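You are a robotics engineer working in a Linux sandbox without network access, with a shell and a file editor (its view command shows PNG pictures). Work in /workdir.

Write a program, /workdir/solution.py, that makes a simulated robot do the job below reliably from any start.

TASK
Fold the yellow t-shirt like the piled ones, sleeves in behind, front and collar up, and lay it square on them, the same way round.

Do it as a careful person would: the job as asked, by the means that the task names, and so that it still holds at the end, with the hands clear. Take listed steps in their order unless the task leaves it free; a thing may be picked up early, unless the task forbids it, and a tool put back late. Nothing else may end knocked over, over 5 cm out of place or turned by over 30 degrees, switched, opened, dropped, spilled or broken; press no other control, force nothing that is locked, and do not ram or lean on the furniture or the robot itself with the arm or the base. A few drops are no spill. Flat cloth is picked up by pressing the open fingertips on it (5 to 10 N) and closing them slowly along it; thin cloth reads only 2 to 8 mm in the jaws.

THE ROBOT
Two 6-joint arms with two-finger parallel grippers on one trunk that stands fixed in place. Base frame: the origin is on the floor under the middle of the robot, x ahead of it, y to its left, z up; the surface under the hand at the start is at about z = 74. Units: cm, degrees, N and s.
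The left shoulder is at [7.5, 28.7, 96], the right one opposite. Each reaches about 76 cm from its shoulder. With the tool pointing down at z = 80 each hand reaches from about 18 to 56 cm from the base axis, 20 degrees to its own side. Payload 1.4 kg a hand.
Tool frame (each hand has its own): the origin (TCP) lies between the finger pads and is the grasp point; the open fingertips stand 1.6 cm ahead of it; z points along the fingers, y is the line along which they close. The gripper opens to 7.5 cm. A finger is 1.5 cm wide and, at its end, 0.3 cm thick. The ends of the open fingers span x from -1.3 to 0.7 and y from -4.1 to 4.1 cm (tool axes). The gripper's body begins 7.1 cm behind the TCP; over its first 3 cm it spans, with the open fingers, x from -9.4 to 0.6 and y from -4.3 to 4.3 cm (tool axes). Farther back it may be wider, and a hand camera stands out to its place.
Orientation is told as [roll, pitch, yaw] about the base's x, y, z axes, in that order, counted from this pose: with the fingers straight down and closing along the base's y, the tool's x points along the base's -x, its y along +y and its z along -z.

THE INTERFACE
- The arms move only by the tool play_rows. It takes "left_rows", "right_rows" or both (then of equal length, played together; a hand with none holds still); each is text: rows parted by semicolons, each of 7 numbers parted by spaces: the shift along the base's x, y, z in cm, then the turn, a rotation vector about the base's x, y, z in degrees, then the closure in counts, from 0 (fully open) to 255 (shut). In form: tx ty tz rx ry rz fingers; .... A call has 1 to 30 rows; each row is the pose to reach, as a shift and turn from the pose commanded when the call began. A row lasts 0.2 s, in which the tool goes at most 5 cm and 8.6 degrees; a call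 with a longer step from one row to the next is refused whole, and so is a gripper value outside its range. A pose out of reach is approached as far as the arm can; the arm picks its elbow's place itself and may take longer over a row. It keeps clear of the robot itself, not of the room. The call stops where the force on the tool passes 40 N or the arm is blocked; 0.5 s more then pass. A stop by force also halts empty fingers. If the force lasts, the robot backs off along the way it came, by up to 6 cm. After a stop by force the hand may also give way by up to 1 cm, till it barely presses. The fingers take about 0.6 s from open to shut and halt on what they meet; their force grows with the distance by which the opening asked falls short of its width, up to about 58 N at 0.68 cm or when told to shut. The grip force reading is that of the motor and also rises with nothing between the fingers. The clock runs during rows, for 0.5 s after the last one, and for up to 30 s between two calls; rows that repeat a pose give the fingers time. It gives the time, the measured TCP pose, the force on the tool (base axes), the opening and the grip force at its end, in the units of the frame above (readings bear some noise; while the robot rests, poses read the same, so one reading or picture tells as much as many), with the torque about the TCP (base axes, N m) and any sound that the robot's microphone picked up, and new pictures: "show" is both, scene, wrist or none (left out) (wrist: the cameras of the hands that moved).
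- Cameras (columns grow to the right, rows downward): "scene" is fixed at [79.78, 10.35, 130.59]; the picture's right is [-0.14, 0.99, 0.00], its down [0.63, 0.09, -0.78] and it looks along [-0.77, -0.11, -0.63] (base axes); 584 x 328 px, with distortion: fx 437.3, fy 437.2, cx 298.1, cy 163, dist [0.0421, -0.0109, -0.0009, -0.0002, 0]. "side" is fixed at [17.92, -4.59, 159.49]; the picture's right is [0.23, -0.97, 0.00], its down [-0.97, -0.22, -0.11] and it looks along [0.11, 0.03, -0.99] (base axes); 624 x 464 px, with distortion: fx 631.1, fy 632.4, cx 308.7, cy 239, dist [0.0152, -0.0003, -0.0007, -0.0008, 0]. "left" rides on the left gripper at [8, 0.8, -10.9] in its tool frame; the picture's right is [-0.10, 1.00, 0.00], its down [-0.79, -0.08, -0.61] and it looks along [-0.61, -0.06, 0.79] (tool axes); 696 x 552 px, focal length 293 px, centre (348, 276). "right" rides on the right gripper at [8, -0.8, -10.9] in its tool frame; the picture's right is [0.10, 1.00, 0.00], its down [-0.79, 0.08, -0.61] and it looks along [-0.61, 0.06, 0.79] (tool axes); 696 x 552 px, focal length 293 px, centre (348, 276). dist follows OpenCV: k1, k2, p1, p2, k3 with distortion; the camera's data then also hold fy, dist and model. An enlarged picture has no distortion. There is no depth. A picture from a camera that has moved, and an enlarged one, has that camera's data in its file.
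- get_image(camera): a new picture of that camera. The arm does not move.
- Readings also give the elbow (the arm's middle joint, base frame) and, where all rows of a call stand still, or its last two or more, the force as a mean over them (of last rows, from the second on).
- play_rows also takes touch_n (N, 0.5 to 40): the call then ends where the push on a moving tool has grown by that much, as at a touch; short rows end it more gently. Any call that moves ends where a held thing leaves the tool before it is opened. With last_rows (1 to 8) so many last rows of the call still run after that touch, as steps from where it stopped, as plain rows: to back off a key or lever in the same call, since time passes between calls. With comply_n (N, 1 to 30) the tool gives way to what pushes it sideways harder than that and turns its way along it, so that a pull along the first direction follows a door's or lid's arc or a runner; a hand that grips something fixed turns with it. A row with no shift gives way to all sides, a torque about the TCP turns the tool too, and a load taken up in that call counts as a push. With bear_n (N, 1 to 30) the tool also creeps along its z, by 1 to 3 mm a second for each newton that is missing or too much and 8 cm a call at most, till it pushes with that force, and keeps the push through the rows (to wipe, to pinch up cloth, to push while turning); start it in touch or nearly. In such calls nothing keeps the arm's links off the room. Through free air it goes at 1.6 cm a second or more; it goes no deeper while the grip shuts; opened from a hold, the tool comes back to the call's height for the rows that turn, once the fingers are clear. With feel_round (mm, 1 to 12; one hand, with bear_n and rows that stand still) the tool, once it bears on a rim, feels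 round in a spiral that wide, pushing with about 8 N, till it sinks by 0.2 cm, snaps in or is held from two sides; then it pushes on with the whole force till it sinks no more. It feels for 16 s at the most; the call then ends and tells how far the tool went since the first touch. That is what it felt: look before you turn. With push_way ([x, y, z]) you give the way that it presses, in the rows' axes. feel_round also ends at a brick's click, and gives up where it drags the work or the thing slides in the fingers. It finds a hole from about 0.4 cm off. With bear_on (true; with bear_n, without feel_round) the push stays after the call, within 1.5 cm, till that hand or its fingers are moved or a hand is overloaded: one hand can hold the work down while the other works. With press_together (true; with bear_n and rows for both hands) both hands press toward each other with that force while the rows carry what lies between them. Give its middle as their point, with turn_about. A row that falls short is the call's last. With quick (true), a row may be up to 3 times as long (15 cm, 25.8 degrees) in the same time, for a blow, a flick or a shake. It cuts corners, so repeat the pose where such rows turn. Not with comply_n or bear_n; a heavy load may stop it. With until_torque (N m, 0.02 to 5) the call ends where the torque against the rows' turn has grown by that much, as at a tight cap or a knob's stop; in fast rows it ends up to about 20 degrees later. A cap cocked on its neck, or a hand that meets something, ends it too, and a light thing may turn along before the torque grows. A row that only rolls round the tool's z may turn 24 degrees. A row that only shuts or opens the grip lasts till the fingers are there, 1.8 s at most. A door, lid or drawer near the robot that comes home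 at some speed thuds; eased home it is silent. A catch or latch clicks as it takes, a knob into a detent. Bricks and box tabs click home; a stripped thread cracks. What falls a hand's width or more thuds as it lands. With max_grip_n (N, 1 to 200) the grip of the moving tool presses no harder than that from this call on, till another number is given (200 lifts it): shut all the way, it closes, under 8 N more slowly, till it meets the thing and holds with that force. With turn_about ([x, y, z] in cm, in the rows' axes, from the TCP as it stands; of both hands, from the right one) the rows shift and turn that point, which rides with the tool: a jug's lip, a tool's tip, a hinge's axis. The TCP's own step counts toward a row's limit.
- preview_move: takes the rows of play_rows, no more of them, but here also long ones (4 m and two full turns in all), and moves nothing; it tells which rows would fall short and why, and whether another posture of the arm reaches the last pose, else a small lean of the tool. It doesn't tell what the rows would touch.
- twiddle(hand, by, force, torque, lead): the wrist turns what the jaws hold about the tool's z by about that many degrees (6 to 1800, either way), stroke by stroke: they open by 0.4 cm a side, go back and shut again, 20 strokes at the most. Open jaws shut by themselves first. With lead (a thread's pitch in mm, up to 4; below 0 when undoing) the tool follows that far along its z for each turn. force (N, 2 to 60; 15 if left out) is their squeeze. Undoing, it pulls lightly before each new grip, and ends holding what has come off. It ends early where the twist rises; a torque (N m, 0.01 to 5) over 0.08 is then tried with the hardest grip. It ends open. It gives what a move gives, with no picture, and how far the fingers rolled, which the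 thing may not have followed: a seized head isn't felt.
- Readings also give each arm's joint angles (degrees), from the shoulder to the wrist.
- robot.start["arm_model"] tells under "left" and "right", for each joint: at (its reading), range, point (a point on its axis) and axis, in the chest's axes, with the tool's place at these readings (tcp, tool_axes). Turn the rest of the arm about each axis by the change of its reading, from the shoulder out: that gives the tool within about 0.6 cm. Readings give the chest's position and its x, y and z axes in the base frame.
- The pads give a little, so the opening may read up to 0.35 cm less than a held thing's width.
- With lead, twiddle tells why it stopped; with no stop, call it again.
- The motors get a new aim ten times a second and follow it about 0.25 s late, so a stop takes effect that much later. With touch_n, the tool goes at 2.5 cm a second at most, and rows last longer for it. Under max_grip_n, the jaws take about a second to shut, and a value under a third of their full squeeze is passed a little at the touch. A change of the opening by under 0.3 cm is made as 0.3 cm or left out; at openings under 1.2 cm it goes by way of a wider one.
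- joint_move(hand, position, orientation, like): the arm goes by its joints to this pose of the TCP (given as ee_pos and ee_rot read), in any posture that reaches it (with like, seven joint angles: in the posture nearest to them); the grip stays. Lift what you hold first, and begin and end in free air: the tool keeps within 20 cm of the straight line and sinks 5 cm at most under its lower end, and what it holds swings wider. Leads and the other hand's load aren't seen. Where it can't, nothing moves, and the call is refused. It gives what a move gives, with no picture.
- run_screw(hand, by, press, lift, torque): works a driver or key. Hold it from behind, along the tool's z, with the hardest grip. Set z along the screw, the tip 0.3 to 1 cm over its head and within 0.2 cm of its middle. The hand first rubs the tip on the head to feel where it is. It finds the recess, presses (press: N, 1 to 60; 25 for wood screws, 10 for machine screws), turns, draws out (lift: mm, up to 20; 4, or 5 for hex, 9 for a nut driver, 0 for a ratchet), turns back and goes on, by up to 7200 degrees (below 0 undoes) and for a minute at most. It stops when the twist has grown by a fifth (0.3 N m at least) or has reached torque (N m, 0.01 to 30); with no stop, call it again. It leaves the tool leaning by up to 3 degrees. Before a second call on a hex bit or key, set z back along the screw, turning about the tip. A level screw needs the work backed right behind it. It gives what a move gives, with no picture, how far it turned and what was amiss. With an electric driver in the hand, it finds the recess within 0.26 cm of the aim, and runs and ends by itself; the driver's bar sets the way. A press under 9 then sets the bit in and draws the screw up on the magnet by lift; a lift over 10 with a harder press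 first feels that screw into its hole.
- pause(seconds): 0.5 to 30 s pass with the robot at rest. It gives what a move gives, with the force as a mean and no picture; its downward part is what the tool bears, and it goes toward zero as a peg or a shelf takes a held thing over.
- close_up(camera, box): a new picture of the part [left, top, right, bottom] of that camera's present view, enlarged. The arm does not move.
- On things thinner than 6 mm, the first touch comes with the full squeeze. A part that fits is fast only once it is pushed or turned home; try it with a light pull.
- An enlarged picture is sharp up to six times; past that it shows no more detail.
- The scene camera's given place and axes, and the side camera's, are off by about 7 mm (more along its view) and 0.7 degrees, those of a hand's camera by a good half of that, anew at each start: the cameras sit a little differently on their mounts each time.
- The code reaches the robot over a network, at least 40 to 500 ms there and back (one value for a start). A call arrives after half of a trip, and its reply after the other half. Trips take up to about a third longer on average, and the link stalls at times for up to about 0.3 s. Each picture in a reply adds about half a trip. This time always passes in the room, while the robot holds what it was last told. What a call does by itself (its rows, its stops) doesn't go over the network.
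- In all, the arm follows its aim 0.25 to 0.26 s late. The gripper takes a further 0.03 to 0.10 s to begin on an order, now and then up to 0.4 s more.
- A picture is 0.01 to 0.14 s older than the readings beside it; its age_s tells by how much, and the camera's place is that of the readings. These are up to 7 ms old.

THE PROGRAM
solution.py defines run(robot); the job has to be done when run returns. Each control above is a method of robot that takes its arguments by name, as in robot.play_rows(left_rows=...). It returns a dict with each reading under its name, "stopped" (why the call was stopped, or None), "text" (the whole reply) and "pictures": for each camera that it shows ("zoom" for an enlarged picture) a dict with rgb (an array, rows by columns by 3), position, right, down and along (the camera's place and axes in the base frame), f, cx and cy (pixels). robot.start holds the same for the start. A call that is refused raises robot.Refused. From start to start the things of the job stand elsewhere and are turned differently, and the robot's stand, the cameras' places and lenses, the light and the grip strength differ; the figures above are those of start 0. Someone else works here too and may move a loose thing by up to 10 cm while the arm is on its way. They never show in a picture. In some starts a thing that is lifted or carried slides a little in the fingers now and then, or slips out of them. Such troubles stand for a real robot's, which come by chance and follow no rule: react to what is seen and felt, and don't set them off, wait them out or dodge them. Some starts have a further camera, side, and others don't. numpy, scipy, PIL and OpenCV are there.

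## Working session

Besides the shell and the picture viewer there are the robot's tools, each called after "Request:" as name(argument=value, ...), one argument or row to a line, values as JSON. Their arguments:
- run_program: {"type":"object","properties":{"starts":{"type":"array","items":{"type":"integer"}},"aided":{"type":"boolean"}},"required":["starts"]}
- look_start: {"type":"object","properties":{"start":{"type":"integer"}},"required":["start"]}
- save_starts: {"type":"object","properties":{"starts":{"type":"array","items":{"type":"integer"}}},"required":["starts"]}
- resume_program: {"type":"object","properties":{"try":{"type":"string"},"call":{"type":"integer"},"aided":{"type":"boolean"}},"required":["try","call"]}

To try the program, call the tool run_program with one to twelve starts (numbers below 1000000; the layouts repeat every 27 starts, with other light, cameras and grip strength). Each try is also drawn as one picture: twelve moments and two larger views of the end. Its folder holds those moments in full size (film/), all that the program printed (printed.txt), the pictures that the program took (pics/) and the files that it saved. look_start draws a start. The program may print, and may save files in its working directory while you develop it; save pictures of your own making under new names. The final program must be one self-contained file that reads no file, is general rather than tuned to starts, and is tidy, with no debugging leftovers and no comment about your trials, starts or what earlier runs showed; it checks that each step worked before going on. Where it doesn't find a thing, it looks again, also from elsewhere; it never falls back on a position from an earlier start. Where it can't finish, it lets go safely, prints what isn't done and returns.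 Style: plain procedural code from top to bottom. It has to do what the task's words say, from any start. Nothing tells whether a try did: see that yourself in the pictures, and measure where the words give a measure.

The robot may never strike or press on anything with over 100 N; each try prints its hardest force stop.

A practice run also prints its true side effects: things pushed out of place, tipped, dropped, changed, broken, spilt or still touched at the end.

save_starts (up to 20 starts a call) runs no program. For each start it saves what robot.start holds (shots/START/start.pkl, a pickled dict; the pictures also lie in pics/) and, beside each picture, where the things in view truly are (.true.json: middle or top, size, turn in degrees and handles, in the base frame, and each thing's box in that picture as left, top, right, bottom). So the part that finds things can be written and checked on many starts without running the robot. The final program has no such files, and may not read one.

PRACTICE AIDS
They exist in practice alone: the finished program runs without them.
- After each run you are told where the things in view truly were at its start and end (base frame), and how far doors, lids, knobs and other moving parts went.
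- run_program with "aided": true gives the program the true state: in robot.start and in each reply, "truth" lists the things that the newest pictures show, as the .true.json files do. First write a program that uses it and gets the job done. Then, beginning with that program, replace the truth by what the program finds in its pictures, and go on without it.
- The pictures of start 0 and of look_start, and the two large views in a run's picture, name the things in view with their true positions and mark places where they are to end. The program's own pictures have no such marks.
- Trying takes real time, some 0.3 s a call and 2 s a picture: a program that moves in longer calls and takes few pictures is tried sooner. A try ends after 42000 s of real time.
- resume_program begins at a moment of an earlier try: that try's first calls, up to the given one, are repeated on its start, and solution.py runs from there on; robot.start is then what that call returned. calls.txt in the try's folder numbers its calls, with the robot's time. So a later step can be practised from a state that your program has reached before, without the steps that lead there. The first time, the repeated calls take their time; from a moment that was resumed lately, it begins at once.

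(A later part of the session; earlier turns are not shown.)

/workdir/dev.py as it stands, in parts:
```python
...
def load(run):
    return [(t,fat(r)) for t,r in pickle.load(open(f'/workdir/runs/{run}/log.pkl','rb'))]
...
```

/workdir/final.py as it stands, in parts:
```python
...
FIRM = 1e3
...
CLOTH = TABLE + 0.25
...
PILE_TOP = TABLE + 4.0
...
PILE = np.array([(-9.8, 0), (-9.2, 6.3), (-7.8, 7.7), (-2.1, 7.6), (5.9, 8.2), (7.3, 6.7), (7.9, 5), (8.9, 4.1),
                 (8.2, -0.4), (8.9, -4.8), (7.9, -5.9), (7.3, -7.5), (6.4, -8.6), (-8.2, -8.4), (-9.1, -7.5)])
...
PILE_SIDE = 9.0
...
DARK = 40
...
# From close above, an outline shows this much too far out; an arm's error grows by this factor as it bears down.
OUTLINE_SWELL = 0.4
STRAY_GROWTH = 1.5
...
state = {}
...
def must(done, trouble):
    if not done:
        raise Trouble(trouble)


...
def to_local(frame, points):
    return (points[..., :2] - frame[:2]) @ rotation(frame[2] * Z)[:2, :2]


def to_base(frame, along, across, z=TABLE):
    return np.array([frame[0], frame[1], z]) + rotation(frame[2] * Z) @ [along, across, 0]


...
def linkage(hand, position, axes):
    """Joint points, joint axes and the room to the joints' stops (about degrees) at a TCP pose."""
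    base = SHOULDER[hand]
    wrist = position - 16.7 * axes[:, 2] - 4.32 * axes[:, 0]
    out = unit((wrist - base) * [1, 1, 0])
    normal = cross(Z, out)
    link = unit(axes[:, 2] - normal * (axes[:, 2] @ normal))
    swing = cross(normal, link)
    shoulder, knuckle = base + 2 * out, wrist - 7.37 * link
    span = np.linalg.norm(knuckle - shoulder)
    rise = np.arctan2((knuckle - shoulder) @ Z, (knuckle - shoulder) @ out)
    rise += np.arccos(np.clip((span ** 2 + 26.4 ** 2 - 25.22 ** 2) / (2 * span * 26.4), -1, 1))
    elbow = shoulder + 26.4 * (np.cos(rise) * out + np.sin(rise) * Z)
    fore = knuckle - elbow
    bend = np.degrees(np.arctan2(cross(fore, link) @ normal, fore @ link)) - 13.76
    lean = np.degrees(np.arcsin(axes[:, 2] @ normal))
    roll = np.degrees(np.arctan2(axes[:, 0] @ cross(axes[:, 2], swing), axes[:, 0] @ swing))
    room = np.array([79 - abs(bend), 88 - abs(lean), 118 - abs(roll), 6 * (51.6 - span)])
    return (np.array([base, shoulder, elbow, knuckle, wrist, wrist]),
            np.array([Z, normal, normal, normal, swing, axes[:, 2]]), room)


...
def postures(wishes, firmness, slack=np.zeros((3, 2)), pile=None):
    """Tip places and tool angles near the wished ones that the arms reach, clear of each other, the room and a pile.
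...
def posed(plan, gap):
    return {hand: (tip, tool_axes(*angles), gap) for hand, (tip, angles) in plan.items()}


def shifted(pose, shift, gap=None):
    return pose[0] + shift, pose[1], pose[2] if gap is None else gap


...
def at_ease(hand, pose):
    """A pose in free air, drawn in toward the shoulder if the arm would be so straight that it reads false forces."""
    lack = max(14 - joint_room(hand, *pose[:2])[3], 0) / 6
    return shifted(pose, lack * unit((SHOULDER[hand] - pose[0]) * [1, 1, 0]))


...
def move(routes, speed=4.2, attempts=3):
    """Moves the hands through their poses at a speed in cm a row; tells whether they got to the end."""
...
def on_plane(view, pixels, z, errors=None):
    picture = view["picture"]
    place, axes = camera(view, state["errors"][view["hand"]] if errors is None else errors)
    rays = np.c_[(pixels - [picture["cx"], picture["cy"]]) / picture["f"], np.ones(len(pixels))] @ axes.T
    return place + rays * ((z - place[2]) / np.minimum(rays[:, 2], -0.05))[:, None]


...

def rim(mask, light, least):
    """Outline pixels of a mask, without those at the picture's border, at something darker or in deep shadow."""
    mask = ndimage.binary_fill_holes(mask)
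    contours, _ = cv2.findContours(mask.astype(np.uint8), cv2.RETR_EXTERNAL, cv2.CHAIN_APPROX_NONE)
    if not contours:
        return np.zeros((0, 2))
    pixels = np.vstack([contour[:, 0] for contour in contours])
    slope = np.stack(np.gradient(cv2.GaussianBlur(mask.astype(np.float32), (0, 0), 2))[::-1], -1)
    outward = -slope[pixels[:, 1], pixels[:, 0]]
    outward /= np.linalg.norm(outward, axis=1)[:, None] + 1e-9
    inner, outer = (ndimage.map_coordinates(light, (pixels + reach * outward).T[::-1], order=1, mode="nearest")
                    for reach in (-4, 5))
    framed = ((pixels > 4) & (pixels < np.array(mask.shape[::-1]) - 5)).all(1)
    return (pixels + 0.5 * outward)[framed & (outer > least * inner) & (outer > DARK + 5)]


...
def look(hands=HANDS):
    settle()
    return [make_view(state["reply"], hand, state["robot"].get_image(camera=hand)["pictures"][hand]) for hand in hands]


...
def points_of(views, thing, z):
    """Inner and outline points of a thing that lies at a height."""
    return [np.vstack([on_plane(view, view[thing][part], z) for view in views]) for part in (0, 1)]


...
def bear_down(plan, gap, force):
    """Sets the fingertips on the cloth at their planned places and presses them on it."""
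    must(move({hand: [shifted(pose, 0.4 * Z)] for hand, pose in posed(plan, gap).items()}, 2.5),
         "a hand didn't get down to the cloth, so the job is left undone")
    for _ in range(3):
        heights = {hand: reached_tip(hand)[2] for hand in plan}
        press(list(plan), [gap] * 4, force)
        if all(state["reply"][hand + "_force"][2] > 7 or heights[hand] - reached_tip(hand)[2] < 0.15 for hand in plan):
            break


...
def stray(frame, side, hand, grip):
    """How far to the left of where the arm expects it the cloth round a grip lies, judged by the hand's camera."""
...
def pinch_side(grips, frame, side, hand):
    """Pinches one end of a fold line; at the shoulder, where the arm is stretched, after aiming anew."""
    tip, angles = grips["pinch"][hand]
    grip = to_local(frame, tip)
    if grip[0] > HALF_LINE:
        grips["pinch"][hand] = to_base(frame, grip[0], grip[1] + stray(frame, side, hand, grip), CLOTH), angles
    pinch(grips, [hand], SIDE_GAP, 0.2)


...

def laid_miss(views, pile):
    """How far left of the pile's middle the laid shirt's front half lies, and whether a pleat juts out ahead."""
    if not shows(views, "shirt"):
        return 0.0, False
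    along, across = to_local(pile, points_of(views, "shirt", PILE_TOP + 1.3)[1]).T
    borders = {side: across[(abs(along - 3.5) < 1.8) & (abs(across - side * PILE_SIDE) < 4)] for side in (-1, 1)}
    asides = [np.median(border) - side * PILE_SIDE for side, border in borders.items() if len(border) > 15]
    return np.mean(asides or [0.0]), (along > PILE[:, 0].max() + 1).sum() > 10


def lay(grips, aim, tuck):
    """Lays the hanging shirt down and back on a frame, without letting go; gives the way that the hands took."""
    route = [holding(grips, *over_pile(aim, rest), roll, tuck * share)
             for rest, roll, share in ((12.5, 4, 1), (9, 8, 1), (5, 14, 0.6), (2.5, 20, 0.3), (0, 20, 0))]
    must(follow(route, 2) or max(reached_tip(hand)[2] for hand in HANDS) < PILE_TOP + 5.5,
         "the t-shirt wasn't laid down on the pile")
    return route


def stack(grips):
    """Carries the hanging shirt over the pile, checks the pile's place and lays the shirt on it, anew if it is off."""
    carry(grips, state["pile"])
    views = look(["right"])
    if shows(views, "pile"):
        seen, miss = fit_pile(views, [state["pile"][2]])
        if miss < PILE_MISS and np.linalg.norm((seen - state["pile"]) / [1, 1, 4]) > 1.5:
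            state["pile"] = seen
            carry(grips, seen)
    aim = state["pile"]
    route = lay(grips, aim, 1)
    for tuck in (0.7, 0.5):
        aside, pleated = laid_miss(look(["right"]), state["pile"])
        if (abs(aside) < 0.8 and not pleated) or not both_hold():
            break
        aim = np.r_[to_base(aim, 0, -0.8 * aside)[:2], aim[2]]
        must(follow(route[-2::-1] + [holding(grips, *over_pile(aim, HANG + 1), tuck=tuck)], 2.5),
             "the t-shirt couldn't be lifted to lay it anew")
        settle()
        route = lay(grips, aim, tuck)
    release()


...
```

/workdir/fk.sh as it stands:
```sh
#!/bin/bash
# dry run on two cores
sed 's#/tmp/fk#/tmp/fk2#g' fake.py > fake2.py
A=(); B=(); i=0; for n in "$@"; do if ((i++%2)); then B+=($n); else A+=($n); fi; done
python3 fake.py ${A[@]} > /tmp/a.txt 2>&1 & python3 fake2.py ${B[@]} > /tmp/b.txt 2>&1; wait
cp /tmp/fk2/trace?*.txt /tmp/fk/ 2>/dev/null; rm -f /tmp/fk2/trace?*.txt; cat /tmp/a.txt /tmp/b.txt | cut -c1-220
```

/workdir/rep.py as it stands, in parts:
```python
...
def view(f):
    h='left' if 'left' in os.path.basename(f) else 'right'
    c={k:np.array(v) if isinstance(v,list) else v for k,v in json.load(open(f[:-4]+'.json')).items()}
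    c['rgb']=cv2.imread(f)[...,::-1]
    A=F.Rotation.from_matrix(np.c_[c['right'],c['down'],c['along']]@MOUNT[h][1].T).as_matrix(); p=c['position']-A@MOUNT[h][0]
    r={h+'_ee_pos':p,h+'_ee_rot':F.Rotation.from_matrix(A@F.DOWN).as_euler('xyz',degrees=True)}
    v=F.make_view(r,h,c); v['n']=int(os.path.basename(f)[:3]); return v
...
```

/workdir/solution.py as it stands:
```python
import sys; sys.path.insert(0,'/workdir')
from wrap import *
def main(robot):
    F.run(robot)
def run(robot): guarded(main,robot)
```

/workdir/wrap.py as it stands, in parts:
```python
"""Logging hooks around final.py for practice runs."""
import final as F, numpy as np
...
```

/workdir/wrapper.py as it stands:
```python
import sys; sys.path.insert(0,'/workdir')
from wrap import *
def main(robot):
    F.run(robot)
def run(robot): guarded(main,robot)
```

View /workdir/v.png

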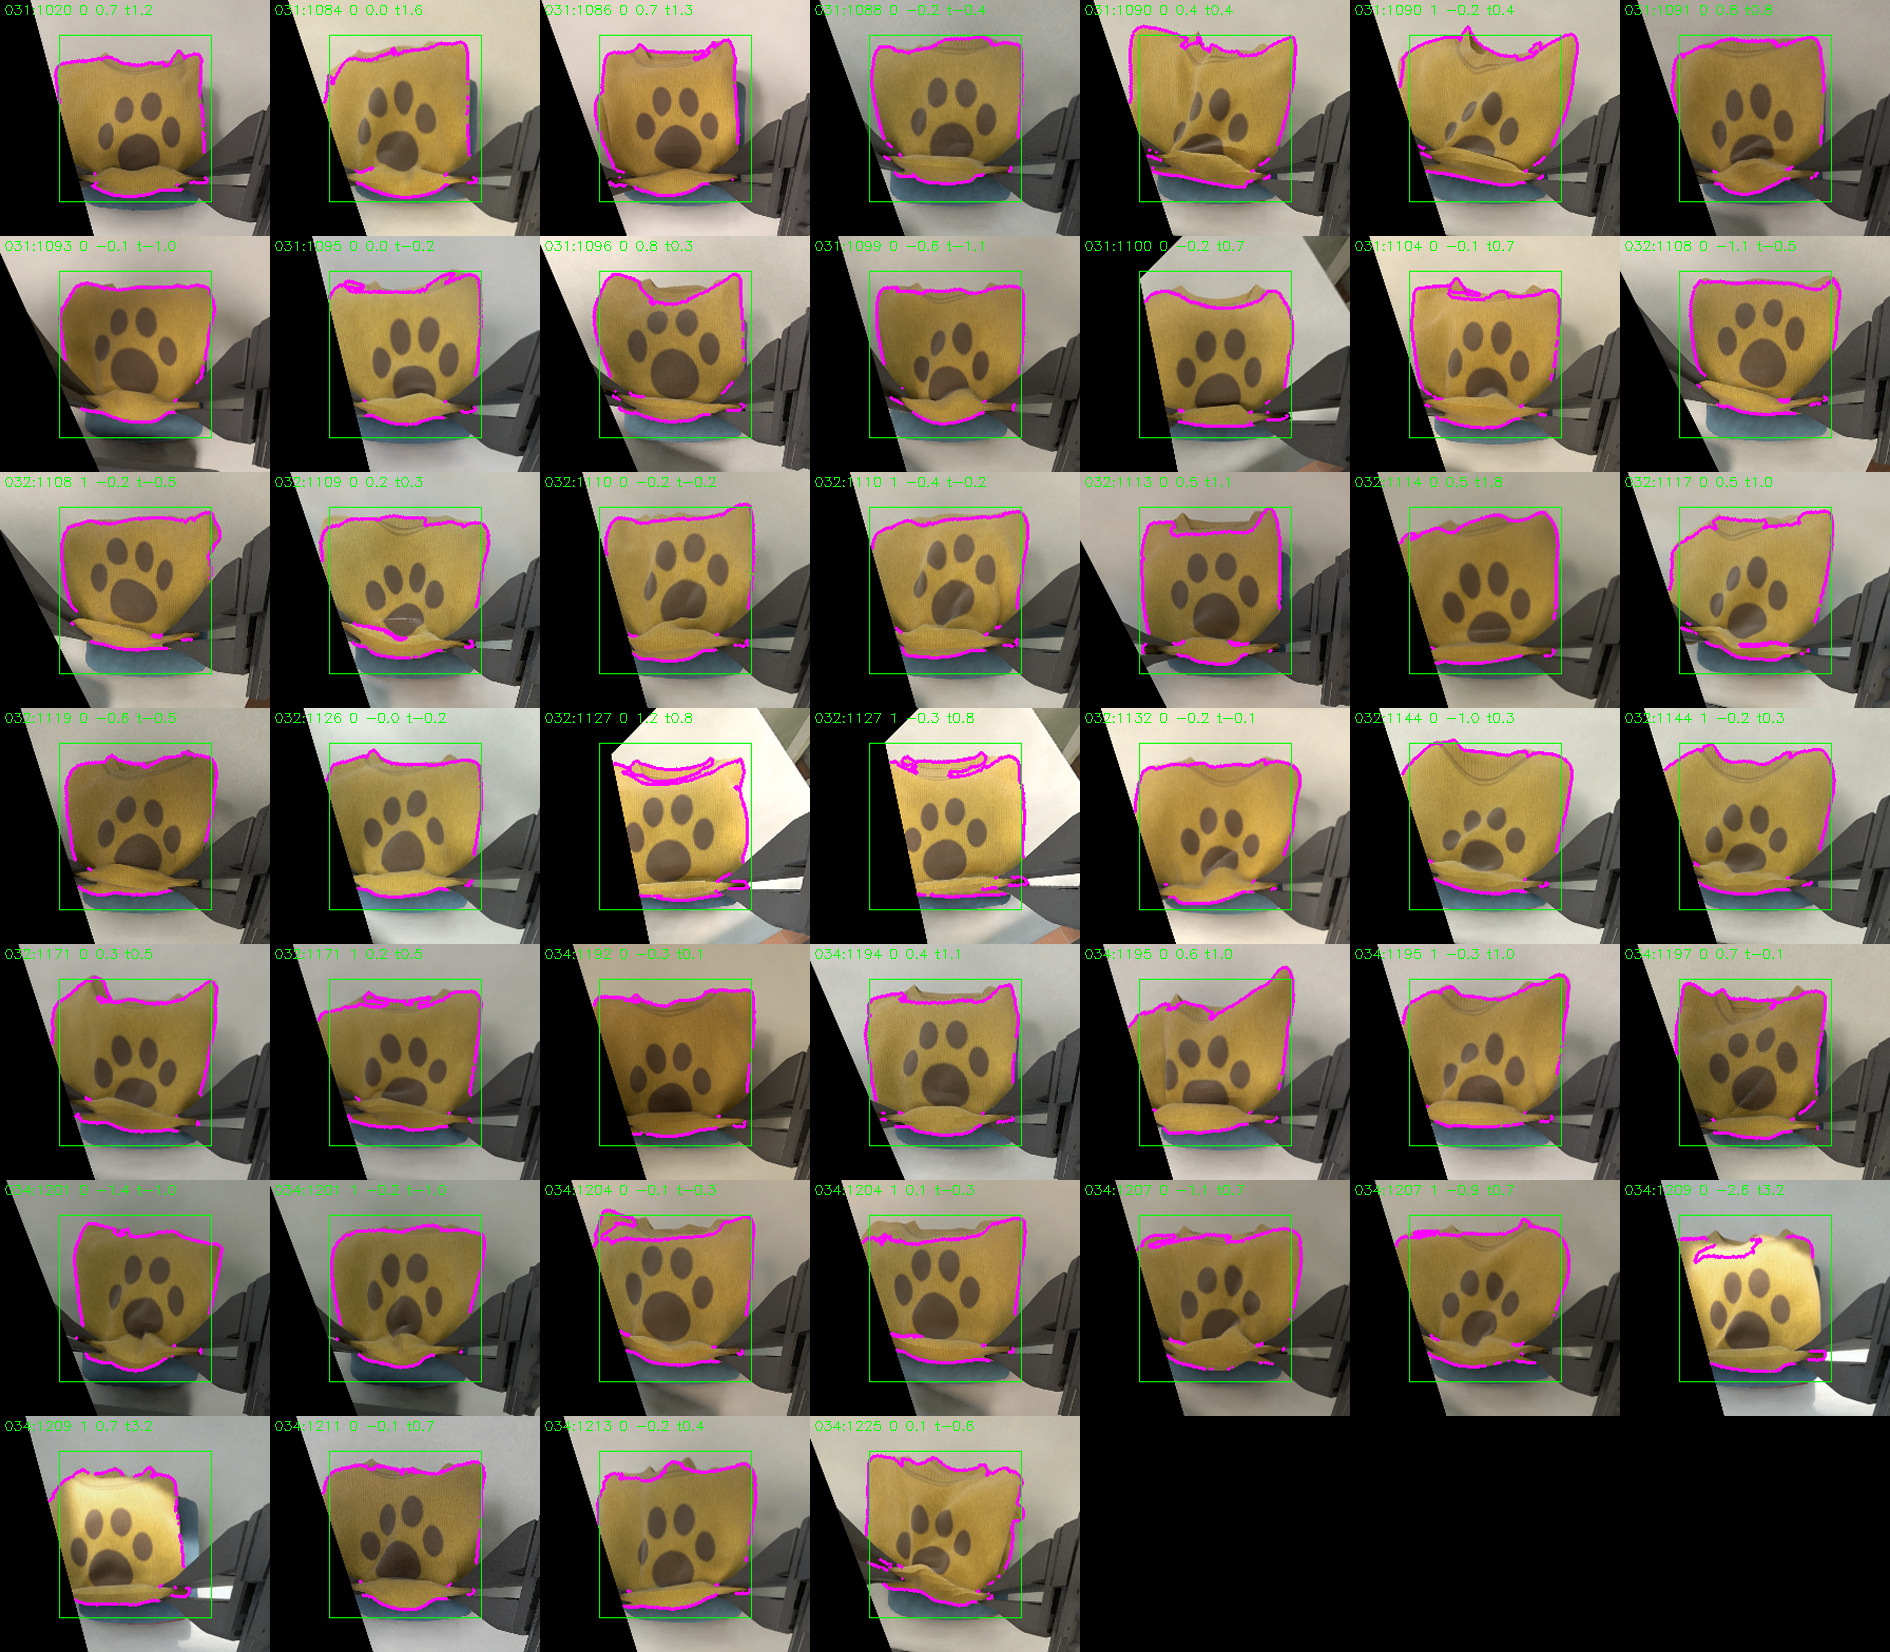

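```bash
cd /workdir && cat > lm3.py <<'E'
import pickle,numpy as np,final as F
np.set_printoptions(precision=1,suppress=True,linewidth=220,formatter={'float':lambda x:f'{x:5.1f}'})
D=pickle.load(open('/tmp/laid.pkl','rb'))
def new(v,pile):
    px=v['shirt'][0]
    along,across=F.to_local(pile,F.on_plane(v,px,79.3)).T
    band=(abs(along-3.5)<1.8)&(abs(across)<13)
    out=[]
    for side in(-1,1):
        o=np.argsort(-side*across[band])[:20]
        p=px[band][o]
        cut=((p<6)|(p>np.array(v['light'].shape[::-1])-7)).any()
        out.append((np.median(across[band][o]),cut))
    return out
R=[]
for d in D:
    F.state['errors']=d['errors']
    for i,v in enumerate(d['vs']):
        (r,rc),(l,lc)=new(v,d['pile'])
        last=i==len(d['vs'])-1
        off=F.to_local(d['true'],d['pile'])[1]
        print(d['run'],i,f'old {F.laid_miss([v],d["pile"])[0]:5.1f} r {r:5.1f}{"*" if rc else " "} l {l:5.1f}{"*" if lc else " "}', (f'true {d["front"]} pileoff {off:4.1f}' if last else ''))
        if last: R.append((r,l,lc,*(d['front']-off)))
R=np.array(R,float)
print('right diff',(R[:,0]-R[:,4]).mean(),(R[:,0]-R[:,4]).std()); m=R[:,2]==0
print('left diff',(R[m,1]-R[m,3]).mean(),(R[m,1]-R[m,3]).std(), m.sum())
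mid=(R[:,3]+R[:,4])/2
print('mid',mid.mean(),mid.std(),'by right',(mid-R[:,0]).mean(),(mid-R[:,0]).std(),'both',(mid-(R[:,0]+R[:,1])/2)[m].mean(),(mid-(R[:,0]+R[:,1])/2)[m].std())
E
python3 lm3.py
```

```text
031:1020 0 old   0.7 r  -7.5  l   9.1  true [ 10.1  -7.7] pileoff  0.4
031:1084 0 old   0.0 r  -7.3  l   9.1  true [ 10.2  -6.9] pileoff  0.3
031:1086 0 old   0.7 r  -7.1  l   8.8  true [  8.8  -6.2] pileoff  0.2
031:1088 0 old  -0.2 r  -8.9  l   8.4  true [  8.1  -8.9] pileoff  0.1
031:1090 0 old   0.4 r  -8.9  l   9.9  
031:1090 1 old  -0.2 r -10.0  l   9.9* true [ 11.4 -10.5] pileoff -0.2
031:1091 0 old   0.8 r  -8.0  l   9.6  true [  8.9  -7.3] pileoff  0.2
031:1093 0 old  -0.1 r  -9.0  l   8.7  true [  7.0  -9.1] pileoff -0.5
031:1095 0 old   0.0 r  -8.7  l   8.6* true [  7.7  -8.1] pileoff  0.1
031:1096 0 old   0.8 r  -7.9  l   9.4  true [  8.2  -7.6] pileoff -0.2
031:1099 0 old  -0.6 r  -9.1  l   7.9  true [  7.4  -9.5] pileoff -0.4
031:1100 0 old  -0.2 r  -9.0  l   8.0* true [  8.7  -7.3] pileoff -0.3
031:1104 0 old  -0.1 r  -8.6  l   8.5  true [  9.4  -8.1] pileoff  0.7
032:1108 0 old  -1.1 r  -9.5  l   7.4  
032:1108 1 old  -0.2 r  -8.9  l   8.5  true [  8.5  -9.4] pileoff  0.2
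032:1109 0 old   0.2 r  -9.3  l   9.7* true [  9.7  -9.2] pileoff  0.6
032:1110 0 old  -0.2 r  -9.1  l   7.9* 
032:1110 1 old  -0.4 r  -9.2  l   8.3* true [  8.2  -8.7] pileoff -0.4
032:1113 0 old   0.5 r  -7.6  l   8.5  true [  8.9  -6.7] pileoff -0.1
032:1114 0 old   0.5 r  -8.4  l   9.8* true [ 11.3  -7.7] pileoff  0.2
032:1117 0 old   0.5 r  -8.6  l   9.7  true [ 11.2  -9.2] pileoff -0.0
032:1119 0 old  -0.6 r  -9.2  l   8.0  true [  8.3  -9.4] pileoff  0.6
032:1126 0 old  -0.0 r  -8.9  l   9.0* true [  8.8  -9.3] pileoff  0.2
032:1127 0 old   1.2 r  -7.9  l   6.7* 
032:1127 1 old  -0.3 r  -9.2  l   5.9* true [  9.3  -7.8] pileoff -0.1
032:1132 0 old  -0.2 r  -9.7  l   9.2  true [  9.5  -9.7] pileoff  0.1
032:1144 0 old  -1.0 r  -9.8  l   9.4* 
032:1144 1 old  -0.2 r  -9.0  l  10.1* true [ 10.4  -9.8] pileoff -0.1
032:1171 0 old   0.3 r  -9.1  l   9.7* 
032:1171 1 old   0.2 r  -8.6  l  10.0* true [ 10.2  -9.2] pileoff -0.4
034:1192 0 old  -0.3 r  -9.1  l   9.0* true [  9.4  -9.1] pileoff  0.1
034:1194 0 old   0.4 r  -8.3  l   9.1  true [  9.5  -7.4] pileoff  0.0
034:1195 0 old   0.6 r  -8.4  l  10.0* 
034:1195 1 old  -0.3 r  -9.1  l   9.5* true [ 10.6  -8.5] pileoff  0.3
034:1197 0 old   0.7 r  -7.8  l   9.2  true [  8.2  -8.3] pileoff  0.1
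034:1201 0 old  -1.4 r  -9.8  l   6.9  
034:1201 1 old  -0.2 r  -8.9  l   8.5  true [  7.9  -9.8] pileoff -0.8
034:1204 0 old  -0.1 r  -8.9  l   9.1* 
034:1204 1 old   0.1 r  -8.8  l   9.1* true [  8.7  -9.2] pileoff  0.2
034:1207 0 old  -1.1 r  -9.9  l   8.9* 
034:1207 1 old  -0.9 r  -9.7  l  10.0* true [ 10.2  -8.7] pileoff  0.2
034:1209 0 old  -2.6 r  -6.8  l   8.5* 
034:1209 1 old   0.7 r  -4.7  l  10.0* true [ 11.3  -4.8] pileoff -0.0
034:1211 0 old  -0.1 r  -8.9  l   9.5* true [ 10.2  -8.8] pileoff -0.1
034:1213 0 old  -0.2 r  -9.3  l   8.9  true [  8.9  -8.0] pileoff -0.1
034:1225 0 old   0.1 r  -8.9  l   9.0  true [  8.4  -9.7] pileoff  0.0
right diff -0.12471873553815073 0.7002868308535596
left diff 0.0857625656488786 0.6748842463632885 19
mid 0.3693642363148584 0.8442406038649863 by right 8.967673859492002 0.7496576870918279 both -0.019613706208933074 0.452654157049434
```

```bash
cd /workdir && python3 - <<'E'
s=open('final.py').read()
a=s.index('def laid_miss('); b=s.index('def lay(grips')
s=s[:a]+'''def laid_miss(view, pile):
    """How far left of the pile's middle the laid shirt's front half lies, and whether a pleat juts out ahead."""
    inner, edge = (to_local(pile, points) for points in points_of([view], "shirt", PILE_TOP + 1.3))
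    band = (abs(inner[:, 0] - 3.5) < 1.8) & (abs(inner[:, 1]) < PILE_SIDE + 4)
    if band.sum() < 200:
        return 0.0, False
    right, left = np.percentile(inner[band, 1], [0.3, 99.7])
    if not framed(view["shirt"][0][band], view["light"]).all():
        left = max(left, right + 2 * PILE_SIDE)
    return np.clip((left + right) / 2, -2.5, 2.5), (edge[:, 0] > PILE[:, 0].max() + 1).sum() > 10


'''+s[b:]
s=s.replace('laid_miss(look(["right"]), state["pile"])','laid_miss(*look(["right"]), state["pile"])')
s=s.replace('''    framed = ((pixels > 4) & (pixels < np.array(mask.shape[::-1]) - 5)).all(1)
    return (pixels + 0.5 * outward)[framed & (outer > least * inner) & (outer > DARK + 5)]''','''    return (pixels + 0.5 * outward)[framed(pixels, mask) & (outer > least * inner) & (outer > DARK + 5)]''')
s=s.replace('''def rim(mask, light, least):''','''def framed(pixels, image):
    """Which pixels lie clear of an image's border."""
    return ((pixels > 4) & (pixels < np.array(image.shape[::-1]) - 5)).all(1)


def rim(mask, light, least):''')
s=s.replace('6 * (51.6 - span)','6 * (51 - span)').replace('max(14 - joint_room','max(10.5 - joint_room')
s=s.replace('OUTLINE_SWELL = 0.4','OUTLINE_SWELL = 0.55')
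s=s.replace('''    must(move({hand: [shifted(pose, 0.4 * Z)] for hand, pose in posed(plan, gap).items()}, 2.5),
         "a hand didn't get down to the cloth, so the job is left undone")
''','''    route = {hand: [shifted(pose, 0.4 * Z)] for hand, pose in posed(plan, gap).items()}
    must(any(move(route, speed) for speed in (2.5, 1.2, 0.6)), "a hand didn't get down to the cloth")
''')
s=s.replace('''        grips["pinch"][hand] = to_base(frame, grip[0], grip[1] + stray(frame, side, hand, grip), CLOTH), angles
''','''        wish = to_base(frame, grip[0], grip[1] + stray(frame, side, hand, grip), CLOTH), angles
        grips["pinch"][hand] = wish
''') if False else s
open('final.py','w').write(s)
E
cat > lm4.py <<'E'
import pickle,numpy as np,final as F
D=pickle.load(open('/tmp/laid.pkl','rb')); R=[]
for d in D:
    F.state['errors']=d['errors']
    o=[F.laid_miss(v,d['pile']) for v in d['vs']]; t=d['front'].mean()-F.to_local(d['true'],d['pile'])[1]
    print(d['run'],*[f'{a:5.1f}{"P" if p else " "}' for a,p in o],f'true {t:5.1f}'); R.append(t-o[-1][0])
print(np.mean(R),np.std(R))
E
python3 lm4.py; grep -n "strain\|grips (" runs/034_start1198/trace.txt runs/034_start1209/trace.txt runs/034_start1225/trace.txt| cut -c1-220; grep -n "pinch1\]" -A1 runs/034_start1209/trace.txt | head -20 | cut -c1-200
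```

```text
031:1020   0.8  true   0.8
031:1084   0.9  true   1.3
031:1086   1.0  true   1.1
031:1088  -0.2  true  -0.5
031:1090   0.4P  -0.1P true   0.7
031:1091   0.8  true   0.6
031:1093  -0.2  true  -0.5
031:1095   0.1  true  -0.3
031:1096   0.7  true   0.5
031:1099  -0.6  true  -0.7
031:1100  -0.0  true   1.0
031:1104  -0.1  true  -0.0
032:1108  -1.1   -0.2  true  -0.7
032:1109   0.1  true  -0.4
032:1110  -0.1P  -0.4  true   0.1
032:1113   0.5  true   1.2
032:1114   0.7  true   1.6
032:1117   0.5  true   1.0
032:1119  -0.6  true  -1.1
032:1126   0.1  true  -0.4
032:1127   1.0   -0.2  true   0.9
032:1132  -0.2  true  -0.2
032:1144  -0.2P   0.6  true   0.4
032:1171   0.2P   0.7  true   0.9
034:1192   0.0  true  -0.0
034:1194   0.4  true   1.0
034:1195   0.8P   0.2P true   0.8
034:1197   0.7  true  -0.2
034:1201  -1.5   -0.2  true  -0.1
034:1204   0.2P   0.2  true  -0.5
034:1207  -0.5    0.2  true   0.5
034:1209   2.1    2.5  true   3.3
034:1211   0.3  true   0.9
034:1213  -0.2  true   0.6
034:1225  -0.0  true  -0.6
0.11819729295526969 0.520692535119066
runs/034_start1198/trace.txt:46:grips ('right', 'left') {'right': array([ -0.,   0., -17.]), 'left': array([ 1., -0.,  9.])} [-0.32 34.01 -8.51] 1.2405280822374318
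runs/034_start1198/trace.txt:109:grips ('left', 'right') {'left': array([  1.,  -0., -19.]), 'right': array([1., 0., 9.])} [  1.36 -30.35  -4.77] 1.5915580861129777
runs/034_start1209/trace.txt:23:grips ('right', 'left') {'right': array([13.,  0.,  9.]), 'left': array([ 10.,  -0., -42.])} [13.09 34.41  7.61] 1.915005636312138
runs/034_start1209/trace.txt:82:grips ('left', 'right') {'left': array([ 10.,  -0., -16.]), 'right': array([11.,  0., 11.])} [ 10.94 -27.99   1.16] 1.9034032646526577
runs/034_start1209/trace.txt:174:grips ('right', 'left') {'left': array([-82.,  -0., -46.]), 'right': array([-81.,  -0.,  18.])} None None
runs/034_start1225/trace.txt:49:grips ('right', 'left') {'right': array([ -0.,   0., -17.]), 'left': array([ 1., -0.,  9.])} [-0.38 34.12 -8.51] 1.2151787022306761
runs/034_start1225/trace.txt:110:grips ('left', 'right') {'left': array([ -0.,  -0., -20.]), 'right': array([-0.,  0.,  9.])} [  0.61 -32.33  -5.59] 1.6460798266264451
runs/034_start1225/trace.txt:204:grips ('right', 'left') {'left': array([-98.,   0., -43.]), 'right': array([-97.,  -0.,  31.])} None None
30:#19 [pinch1] play_rows n=5 t=26.4 real=57
31-    r tip=[ 26.03 -13.41  74.94] rot=[-0.9  5.3 13.3] F=[-0.5, 0.1, 1.3] gap=4.0 g=0.0
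32:#20 [pinch1] play_rows n=4 t=27.8 real=82
33-    r tip=[ 26.09 -13.35  74.47] rot=[-0.7  5.4 13.1] F=[0.52, -0.74, 9.74] gap=4.0 g=0.0
34:#21 [pinch1] play_rows n=1 t=30.3 real=141
35-    r tip=[ 25.77 -13.37  74.52] rot=[-0.6  6.1 12.9] F=[4.1, 1.8, 10.7] gap=0.31 g=34.6
--
37:#22 [pinch1] play_rows n=5 t=31.8 real=183
38-    l tip=[57.16  4.8  84.27] rot=[ -3.7 -43.8   9.5] F=[-5.7, 2.9, -0.1] gap=4.0 g=0.0
--
40:#23 [pinch1] play_rows n=4 t=33.2 real=213
41-    l tip=[56.57 -5.08 80.67] rot=[ -4.6 -43.5  10.2] F=[-5.8, 6.6, 1.1] gap=4.0 g=0.1
--
43:#24 [pinch1] pause n=0 t=34.2 real=232
44-    l tip=[56.45 -4.92 80.6 ] rot=[ -4.1 -43.3  10.2] F=[-6.42, 5.82, 0.34] gap=4.0 g=0.0
--
50:#27 [pinch1] play_rows n=5 t=38.1 real=300
51-    l tip=[58.2  -7.95 76.43] rot=[ -6.1 -46.6  12.8] F=[-4.2, 3.8, 9.5] gap=4.0 g=0.0
52:#28 [pinch1] play_rows n=4 t=39.4 real=331
53-    l tip=[57.58 -7.56 75.08] rot=[ -4.1 -45.1  11.2] F=[-3.46, 3.1, 5.96] gap=4.0 g=0.1
```

```bash
cd /workdir && python3 - <<'E'
s=open('final.py').read()
old='''        grips["pinch"][hand] = to_base(frame, grip[0], grip[1] + stray(frame, side, hand, grip), CLOTH), angles
'''
new='''        tip = to_base(frame, grip[0], grip[1] + stray(frame, side, hand, grip), CLOTH)
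        grips["pinch"].update(postures({hand: (tip, angles)}, {hand: [0.3, FIRM, 0.2]})[0])
'''
assert old in s
s=s.replace(old,new)
open('final.py','w').write(s)
E
cp wrapper.py solution.py; time ./fk.sh $(seq 0 26); cat fake.py | head -80
```

```text
0 room 7 time 97 {}
2 room 6 time 112 {}
4 room 6 time 125 {}
6 room 6 time 125 {}
8 room 6 time 140 {}
10 room 8 time 138 {'draw:room': 0.1}
12 room 7 time 126 {}
14 room 8 time 128 {}
16 room 7 time 110 {}
18 room 9 time 97 {}
20 room 7 time 113 {}
22 room 8 time 97 {}
24 room 6 time 126 {}
26 room 5 time 128 {}
1 room 6 time 97 {}
3 room 9 time 124 {}
5 room 5 time 98 {}
7 room 9 time 126 {}
9 room 7 time 125 {}
11 room 9 time 128 {}
13 room 7 time 111 {}
15 room 6 time 127 {'open2:arm': 3.5}
17 room 6 time 126 {}
19 room 10 time 111 {}
21 room 8 time 131 {}
23 room 9 time 97 {}
25 room 5 time 128 {}
"""Kinematic stand-in: checks that the program's code runs and its rows are legal."""
import pickle,sys,os,numpy as np,json
from scipy.spatial.transform import Rotation as Ro
import core,vis
from core import *
import final
class Fake:
    class Refused(Exception): pass
    def __init__(s,n):
        s.start=pickle.load(open(f'/workdir/shots/{n}/start.pkl','rb')); s.r=dict(s.start); s.n=n
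        th={}
        for c in ('left','right','scene','side'):
            try:
                for t in json.load(open(f'/workdir/shots/{n}/pics/000_{c}.true.json'))['things']: th[t['name']]=t
            except FileNotFoundError: pass
        s.start['truth']=s.r['truth']=list(th.values()); s.p={h:read_pose(s.start,h) for h in HANDS}; s.worst=99; s.shape=final.SHIRT; s.bad={}
        from tmpl import frame
        o,u,v=frame([t for t in th.values() if 'yellow' in t['name']][0]); s.frame=np.r_[o,np.degrees(np.arctan2(u[1],u[0]))]
        B=[t for t in th.values() if 'blue' in t['name']][0]; s.pile=np.r_[B['centre'][:2],B['yaw']+90]
        s.mount={h:(s.p[h][1].T@(s.start['pictures'][h]['position']-s.p[h][0]),s.p[h][1].T@vis.axes(s.start['pictures'][h])) for h in HANDS}
    def play_rows(s,**k):
        tr={h:[(s.p[h][0]+s.p[h][1]@TIP,s.p[h][1])] for h in HANDS}
        for h in HANDS:
            if h+'_rows' not in k: continue
            R=np.array([[float(x) for x in r.split()] for r in k[h+'_rows'].split(';')]); assert len(R)<=30
            p0,A0=s.p[h]; p,A=p0,A0
            for r in R:
                q,B=p0+r[:3],Ro.from_rotvec(r[3:6],degrees=True).as_matrix()@A0
                assert np.linalg.norm(q-p)<=5 and angle_between(A,B)<=8.6 and 0<=r[6]<=255,(h,np.linalg.norm(q-p),angle_between(A,B))
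                p,A=q,B; tr[h].append((p+A@TIP,A)); m=linkage(h,p,A)[2].min()
                if m<1: import dev; t=dev.D['tag']+':j'+h[0]+str(linkage(h,p,A)[2].argmin()); s.bad[t]=round(min(s.bad.get(t,9),m))
                s.worst=min(s.worst,m)
            s.p[h]=p,A; s.r[h+'_ee_pos']=list(p); s.r[h+'_ee_rot']=list(Ro.from_matrix(A@DOWN).as_euler('xyz',degrees=True))
            s.r[h+"_finger_gap"]=max(.5,7.5*(1-R[-1,6]/255))
        for i in range(len(R)):
            B=[balls(h,*tr[h][min(i,len(tr[h])-1)]) for h in HANDS]; c=arm_clearance(*B).min(); d=min(room_clearance(b).min() for b in B)
            import dev; t=dev.D['tag']
            if c<3.5: s.bad[t+':arm']=round(min(s.bad.get(t+':arm',9),c),1)
            if d<.3: s.bad[t+':room']=round(min(s.bad.get(t+':room',9),d),1)
        s.r['time']+=.2*len(R)+.5
        return {**s.r,'stopped':None,'pictures':{},'text':''}
    def pause(s,seconds): return {**s.r,'stopped':None,'pictures':{}}
    def get_image(s,camera):
        c=dict(s.start['pictures'][camera])
        if camera in HANDS:
            p,A=s.p[camera]; c['position']=p+A@s.mount[camera][0]; c['right'],c['down'],c['along']=(A@s.mount[camera][1]).T
            im=np.full((552,696,3),190,np.uint8)
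            for f,poly,z,col in ((s.frame,s.shape,CLOTH,(180,140,30)),(s.pile,final.PILE,77.3,(70,120,150))):
                uv,d=vis.proj(c,np.array([to_base(f,a,b,z) for a,b in poly]))
                if d.min()>1: cv2.fillPoly(im,[uv.round().astype(np.int32)],col)
            c['rgb']=im
        return {'pictures':{camera:c}}
if __name__=='__main__':
    os.makedirs('/tmp/fk',exist_ok=True); os.chdir('/tmp/fk')
    import solution,dev
    solution.claim=lambda _:n
    def cal(v,f): final.state['outline']=final.SHIRT; return R.frame
    final.calibrate=cal; real=final.locate
    def loc(frame,*shapes):
        R.frame=frame; R.shape=final.folded_outline(shapes[0]); real(frame,*shapes); return [(frame,e,0.) for e in shapes]
    rs=final.slide
    def sl(a,b,side): rs(a,b,side); R.pile=b.copy()
    rd=final.draw
    def dr(t,sh):
        rd(t,sh)
        if len(t)==1: R.pile=R.pile+sh
    final.draw=dr
    final.slide=sl; final.inspect=lambda p:(final.park_left(),final.pile_views(p))
    final.locate=loc; final.still_there=lambda *a:True
    for n in map(int,sys.argv[1:]):
        R=Fake(n)
        open('trace.txt','w'); solution.run(R); print(n,'room',round(R.worst),'time',round(R.r['time']),{k:float(v) for k,v in R.bad.items()}); os.rename('trace.txt',f'trace{n}.txt')
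real	2m6.006s
user	3m58.776s
sys	0m1.549s
```

```bash
cd /workdir && for n in 10 21 4 23 19 7; do echo == $n; grep "grips (" /tmp/fk/trace$n.txt | cut -c1-200; grep -A2 "pinch[12]\] play_rows n=1 " /tmp/fk/trace$n.txt | grep tip | cut -c1-90; done; awk 'length>120' final.py; python3 - <<'E'
for l in (7,10,13,19,20,21,4,23,25,15,11,9): print(l,[n for n in range(1226,1300) if n%27==l])
E
```

```text
== 10
grips ('right', 'left') {'right': array([  0.,   0., -20.]), 'left': array([ 1., -0.,  8.])} [ 0.07 33.24 -9.77] 1.3315335681854654
grips ('left', 'right') {'left': array([ -0.,  -0., -25.]), 'right': array([0., 0., 8.])} [  0.78 -27.22 -12.76] 1.4558340503215486
grips ('right', 'left') {'left': array([-92.,   0., -41.]), 'right': array([-92.,  -0.,  27.])} None None
    r tip=[57.57 -7.82 75.15] rot=[  0.  -20.4   0.4] F=[0.5, -0.1, -1.3] gap=0.5 g=0.1
    l tip=[26.37 -8.63 75.15] rot=[0.  7.8 1. ] F=[0.3, 0.7, -0.5] gap=0.5 g=0.1
    l tip=[57.48  3.43 75.15] rot=[ -0.  -25.4  -0. ] F=[0.3, 0.7, -0.5] gap=0.5 g=0.1
    r tip=[26.27  3.42 75.15] rot=[-0.   7.9  0.4] F=[0.5, -0.1, -1.3] gap=0.5 g=0.1
== 21
grips ('right', 'left') {'right': array([13.,  0.,  7.]), 'left': array([  6.,  -0., -44.])} [12.82 33.45  6.29] 2.234710336966544
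grips ('left', 'right') {'left': array([ 12.,  -0., -18.]), 'right': array([13.,  0., 12.])} [ 12.53 -30.22   1.9 ] 2.12264395043997
grips ('right', 'left') {'left': array([-79.,   0., -46.]), 'right': array([-79.,  -0.,  20.])} None None
    r tip=[ 26.5  -13.13  74.65] rot=[ 0.   7.5 12.9] F=[-0.9, -0.9, 0.2] gap=0.5 g=0.0
    l tip=[57.05 -6.79 74.65] rot=[  0.  -44.1   5.1] F=[-0.5, 0.9, -0.9] gap=0.5 g=0.1
    l tip=[54.45  4.72 75.15] rot=[ -0.  -18.1  11.5] F=[-0.5, 0.9, -0.9] gap=0.5 g=0.1
    r tip=[23.96 -1.91 75.15] rot=[ 0.  11.8 12.7] F=[-0.9, -0.9, 0.2] gap=0.5 g=0.0
== 4
grips ('right', 'left') {'right': array([ 8.,  0., -1.]), 'left': array([  8.,  -0., -33.])} [ 8.29 21.39 -1.26] 1.3470961803108439
grips ('left', 'right') {'left': array([  8.,  -0., -25.]), 'right': array([8., 0., 2.])} [  8.72 -24.54 -12.82] 1.3782391256410613
grips ('right', 'left') {'left': array([-84.,  -0., -41.]), 'right': array([-84.,   0.,  26.])} None None
    r tip=[29.67  0.35 74.65] rot=[ 0.  -0.8  8.3] F=[-0.4, -0.3, 1.0] gap=0.5 g=0.0
    l tip=[60.62  4.34 74.65] rot=[  0.  -33.    7.5] F=[-1.1, 0.4, -0.8] gap=0.5 g=0.0
    l tip=[59.92  9.09 75.15] rot=[  0.  -25.4   7.8] F=[-1.1, 0.4, -0.8] gap=0.5 g=0.0
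    r tip=[29.02  4.8  75.15] rot=[0.  1.6 8.4] F=[-0.4, -0.3, 1.0] gap=0.5 g=0.0
== 23
grips ('right', 'left') {'right': array([4., 0., 8.]), 'left': array([  2.,  -0., -31.])} [ 4.45 21.5   7.17] 1.5256633254930132
grips ('left', 'right') {'left': array([  4.,  -0., -22.]), 'right': array([4., 0., 7.])} [  4.65 -25.49 -10.37] 1.3953069741059185
grips ('right', 'left') {'left': array([-88.,  -0., -41.]), 'right': array([-88.,   0.,  26.])} None None
    r tip=[26.87 -1.31 74.65] rot=[-0.   7.5  4.5] F=[-1.1, -0.6, -1.2] gap=0.5 g=0.1
    l tip=[58.02  0.54 74.65] rot=[ -0.  -31.1   2.3] F=[-0.7, 1.3, -0.4] gap=0.5 g=0.2
    l tip=[57.6   6.09 75.15] rot=[ -0.  -22.9   3.9] F=[-0.7, 1.3, -0.4] gap=0.5 g=0.2
    r tip=[26.47  3.94 75.15] rot=[-0.   7.4  4.4] F=[-1.1, -0.6, -1.2] gap=0.5 g=0.1
== 19
grips ('right', 'left') {'right': array([12.,  0.,  9.]), 'left': array([ 12.,  -0., -23.])} [12.44  6.08  7.47] 1.369367608940113
grips ('left', 'right') {'left': array([ 11.,  -0., -14.]), 'right': array([12.,  0., 11.])} [ 11.76 -26.98   0.28] 1.6210190836087206
grips ('right', 'left') {'left': array([-80.,   0., -41.]), 'right': array([-80.,   0.,  26.])} None None
    r tip=[25.54 -1.7  74.65] rot=[-0.   9.4 12.5] F=[-0.6, -0.9, -0.3] gap=0.5 g=0.0
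    l tip=[56.18  4.19 74.65] rot=[ -0.  -23.5  12.2] F=[0.2, 0.2, 0.7] gap=0.5 g=0.0
    l tip=[55.2   8.88 75.15] rot=[ -0.  -14.7  11.4] F=[0.2, 0.2, 0.7] gap=0.5 g=0.0
    r tip=[24.61  2.71 75.15] rot=[-0.  10.8 11.9] F=[-0.6, -0.9, -0.3] gap=0.5 g=0.0
== 7
grips ('right', 'left') {'right': array([  2.,   0., -25.]), 'left': array([ 4., -0.,  2.])} [  2.04  37.72 -17.12] 1.4243180268733246
grips ('left', 'right') {'left': array([  2.,  -0., -29.]), 'right': array([3., 0., 4.])} [  3.18 -27.25 -15.58] 1.5392282408256053
grips ('right', 'left') {'left': array([-89.,  -0., -41.]), 'right': array([-89.,   0.,  26.])} None None
    r tip=[59.85 -7.28 74.65] rot=[ -0.  -25.8   2.4] F=[-0.8, 0.5, 0.0] gap=0.5 g=0.1
    l tip=[28.71 -9.31 74.65] rot=[0.  1.9 3.6] F=[-0.7, 1.2, -0.5] gap=0.5 g=0.1
    l tip=[59.32  3.96 75.15] rot=[ -0.  -29.1   2. ] F=[-0.7, 1.2, -0.5] gap=0.5 g=0.1
    r tip=[28.14  2.73 75.15] rot=[-0.   3.9  2.7] F=[-0.8, 0.5, 0.0] gap=0.5 g=0.1
7 [1249, 1276]
10 [1252, 1279]
13 [1228, 1255, 1282]
19 [1234, 1261, 1288]
20 [1235, 1262, 1289]
21 [1236, 1263, 1290]
4 [1246, 1273]
23 [1238, 1265, 1292]
25 [1240, 1267, 1294]
15 [1230, 1257, 1284]
11 [1226, 1253, 1280]
9 [1251, 1278]
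```

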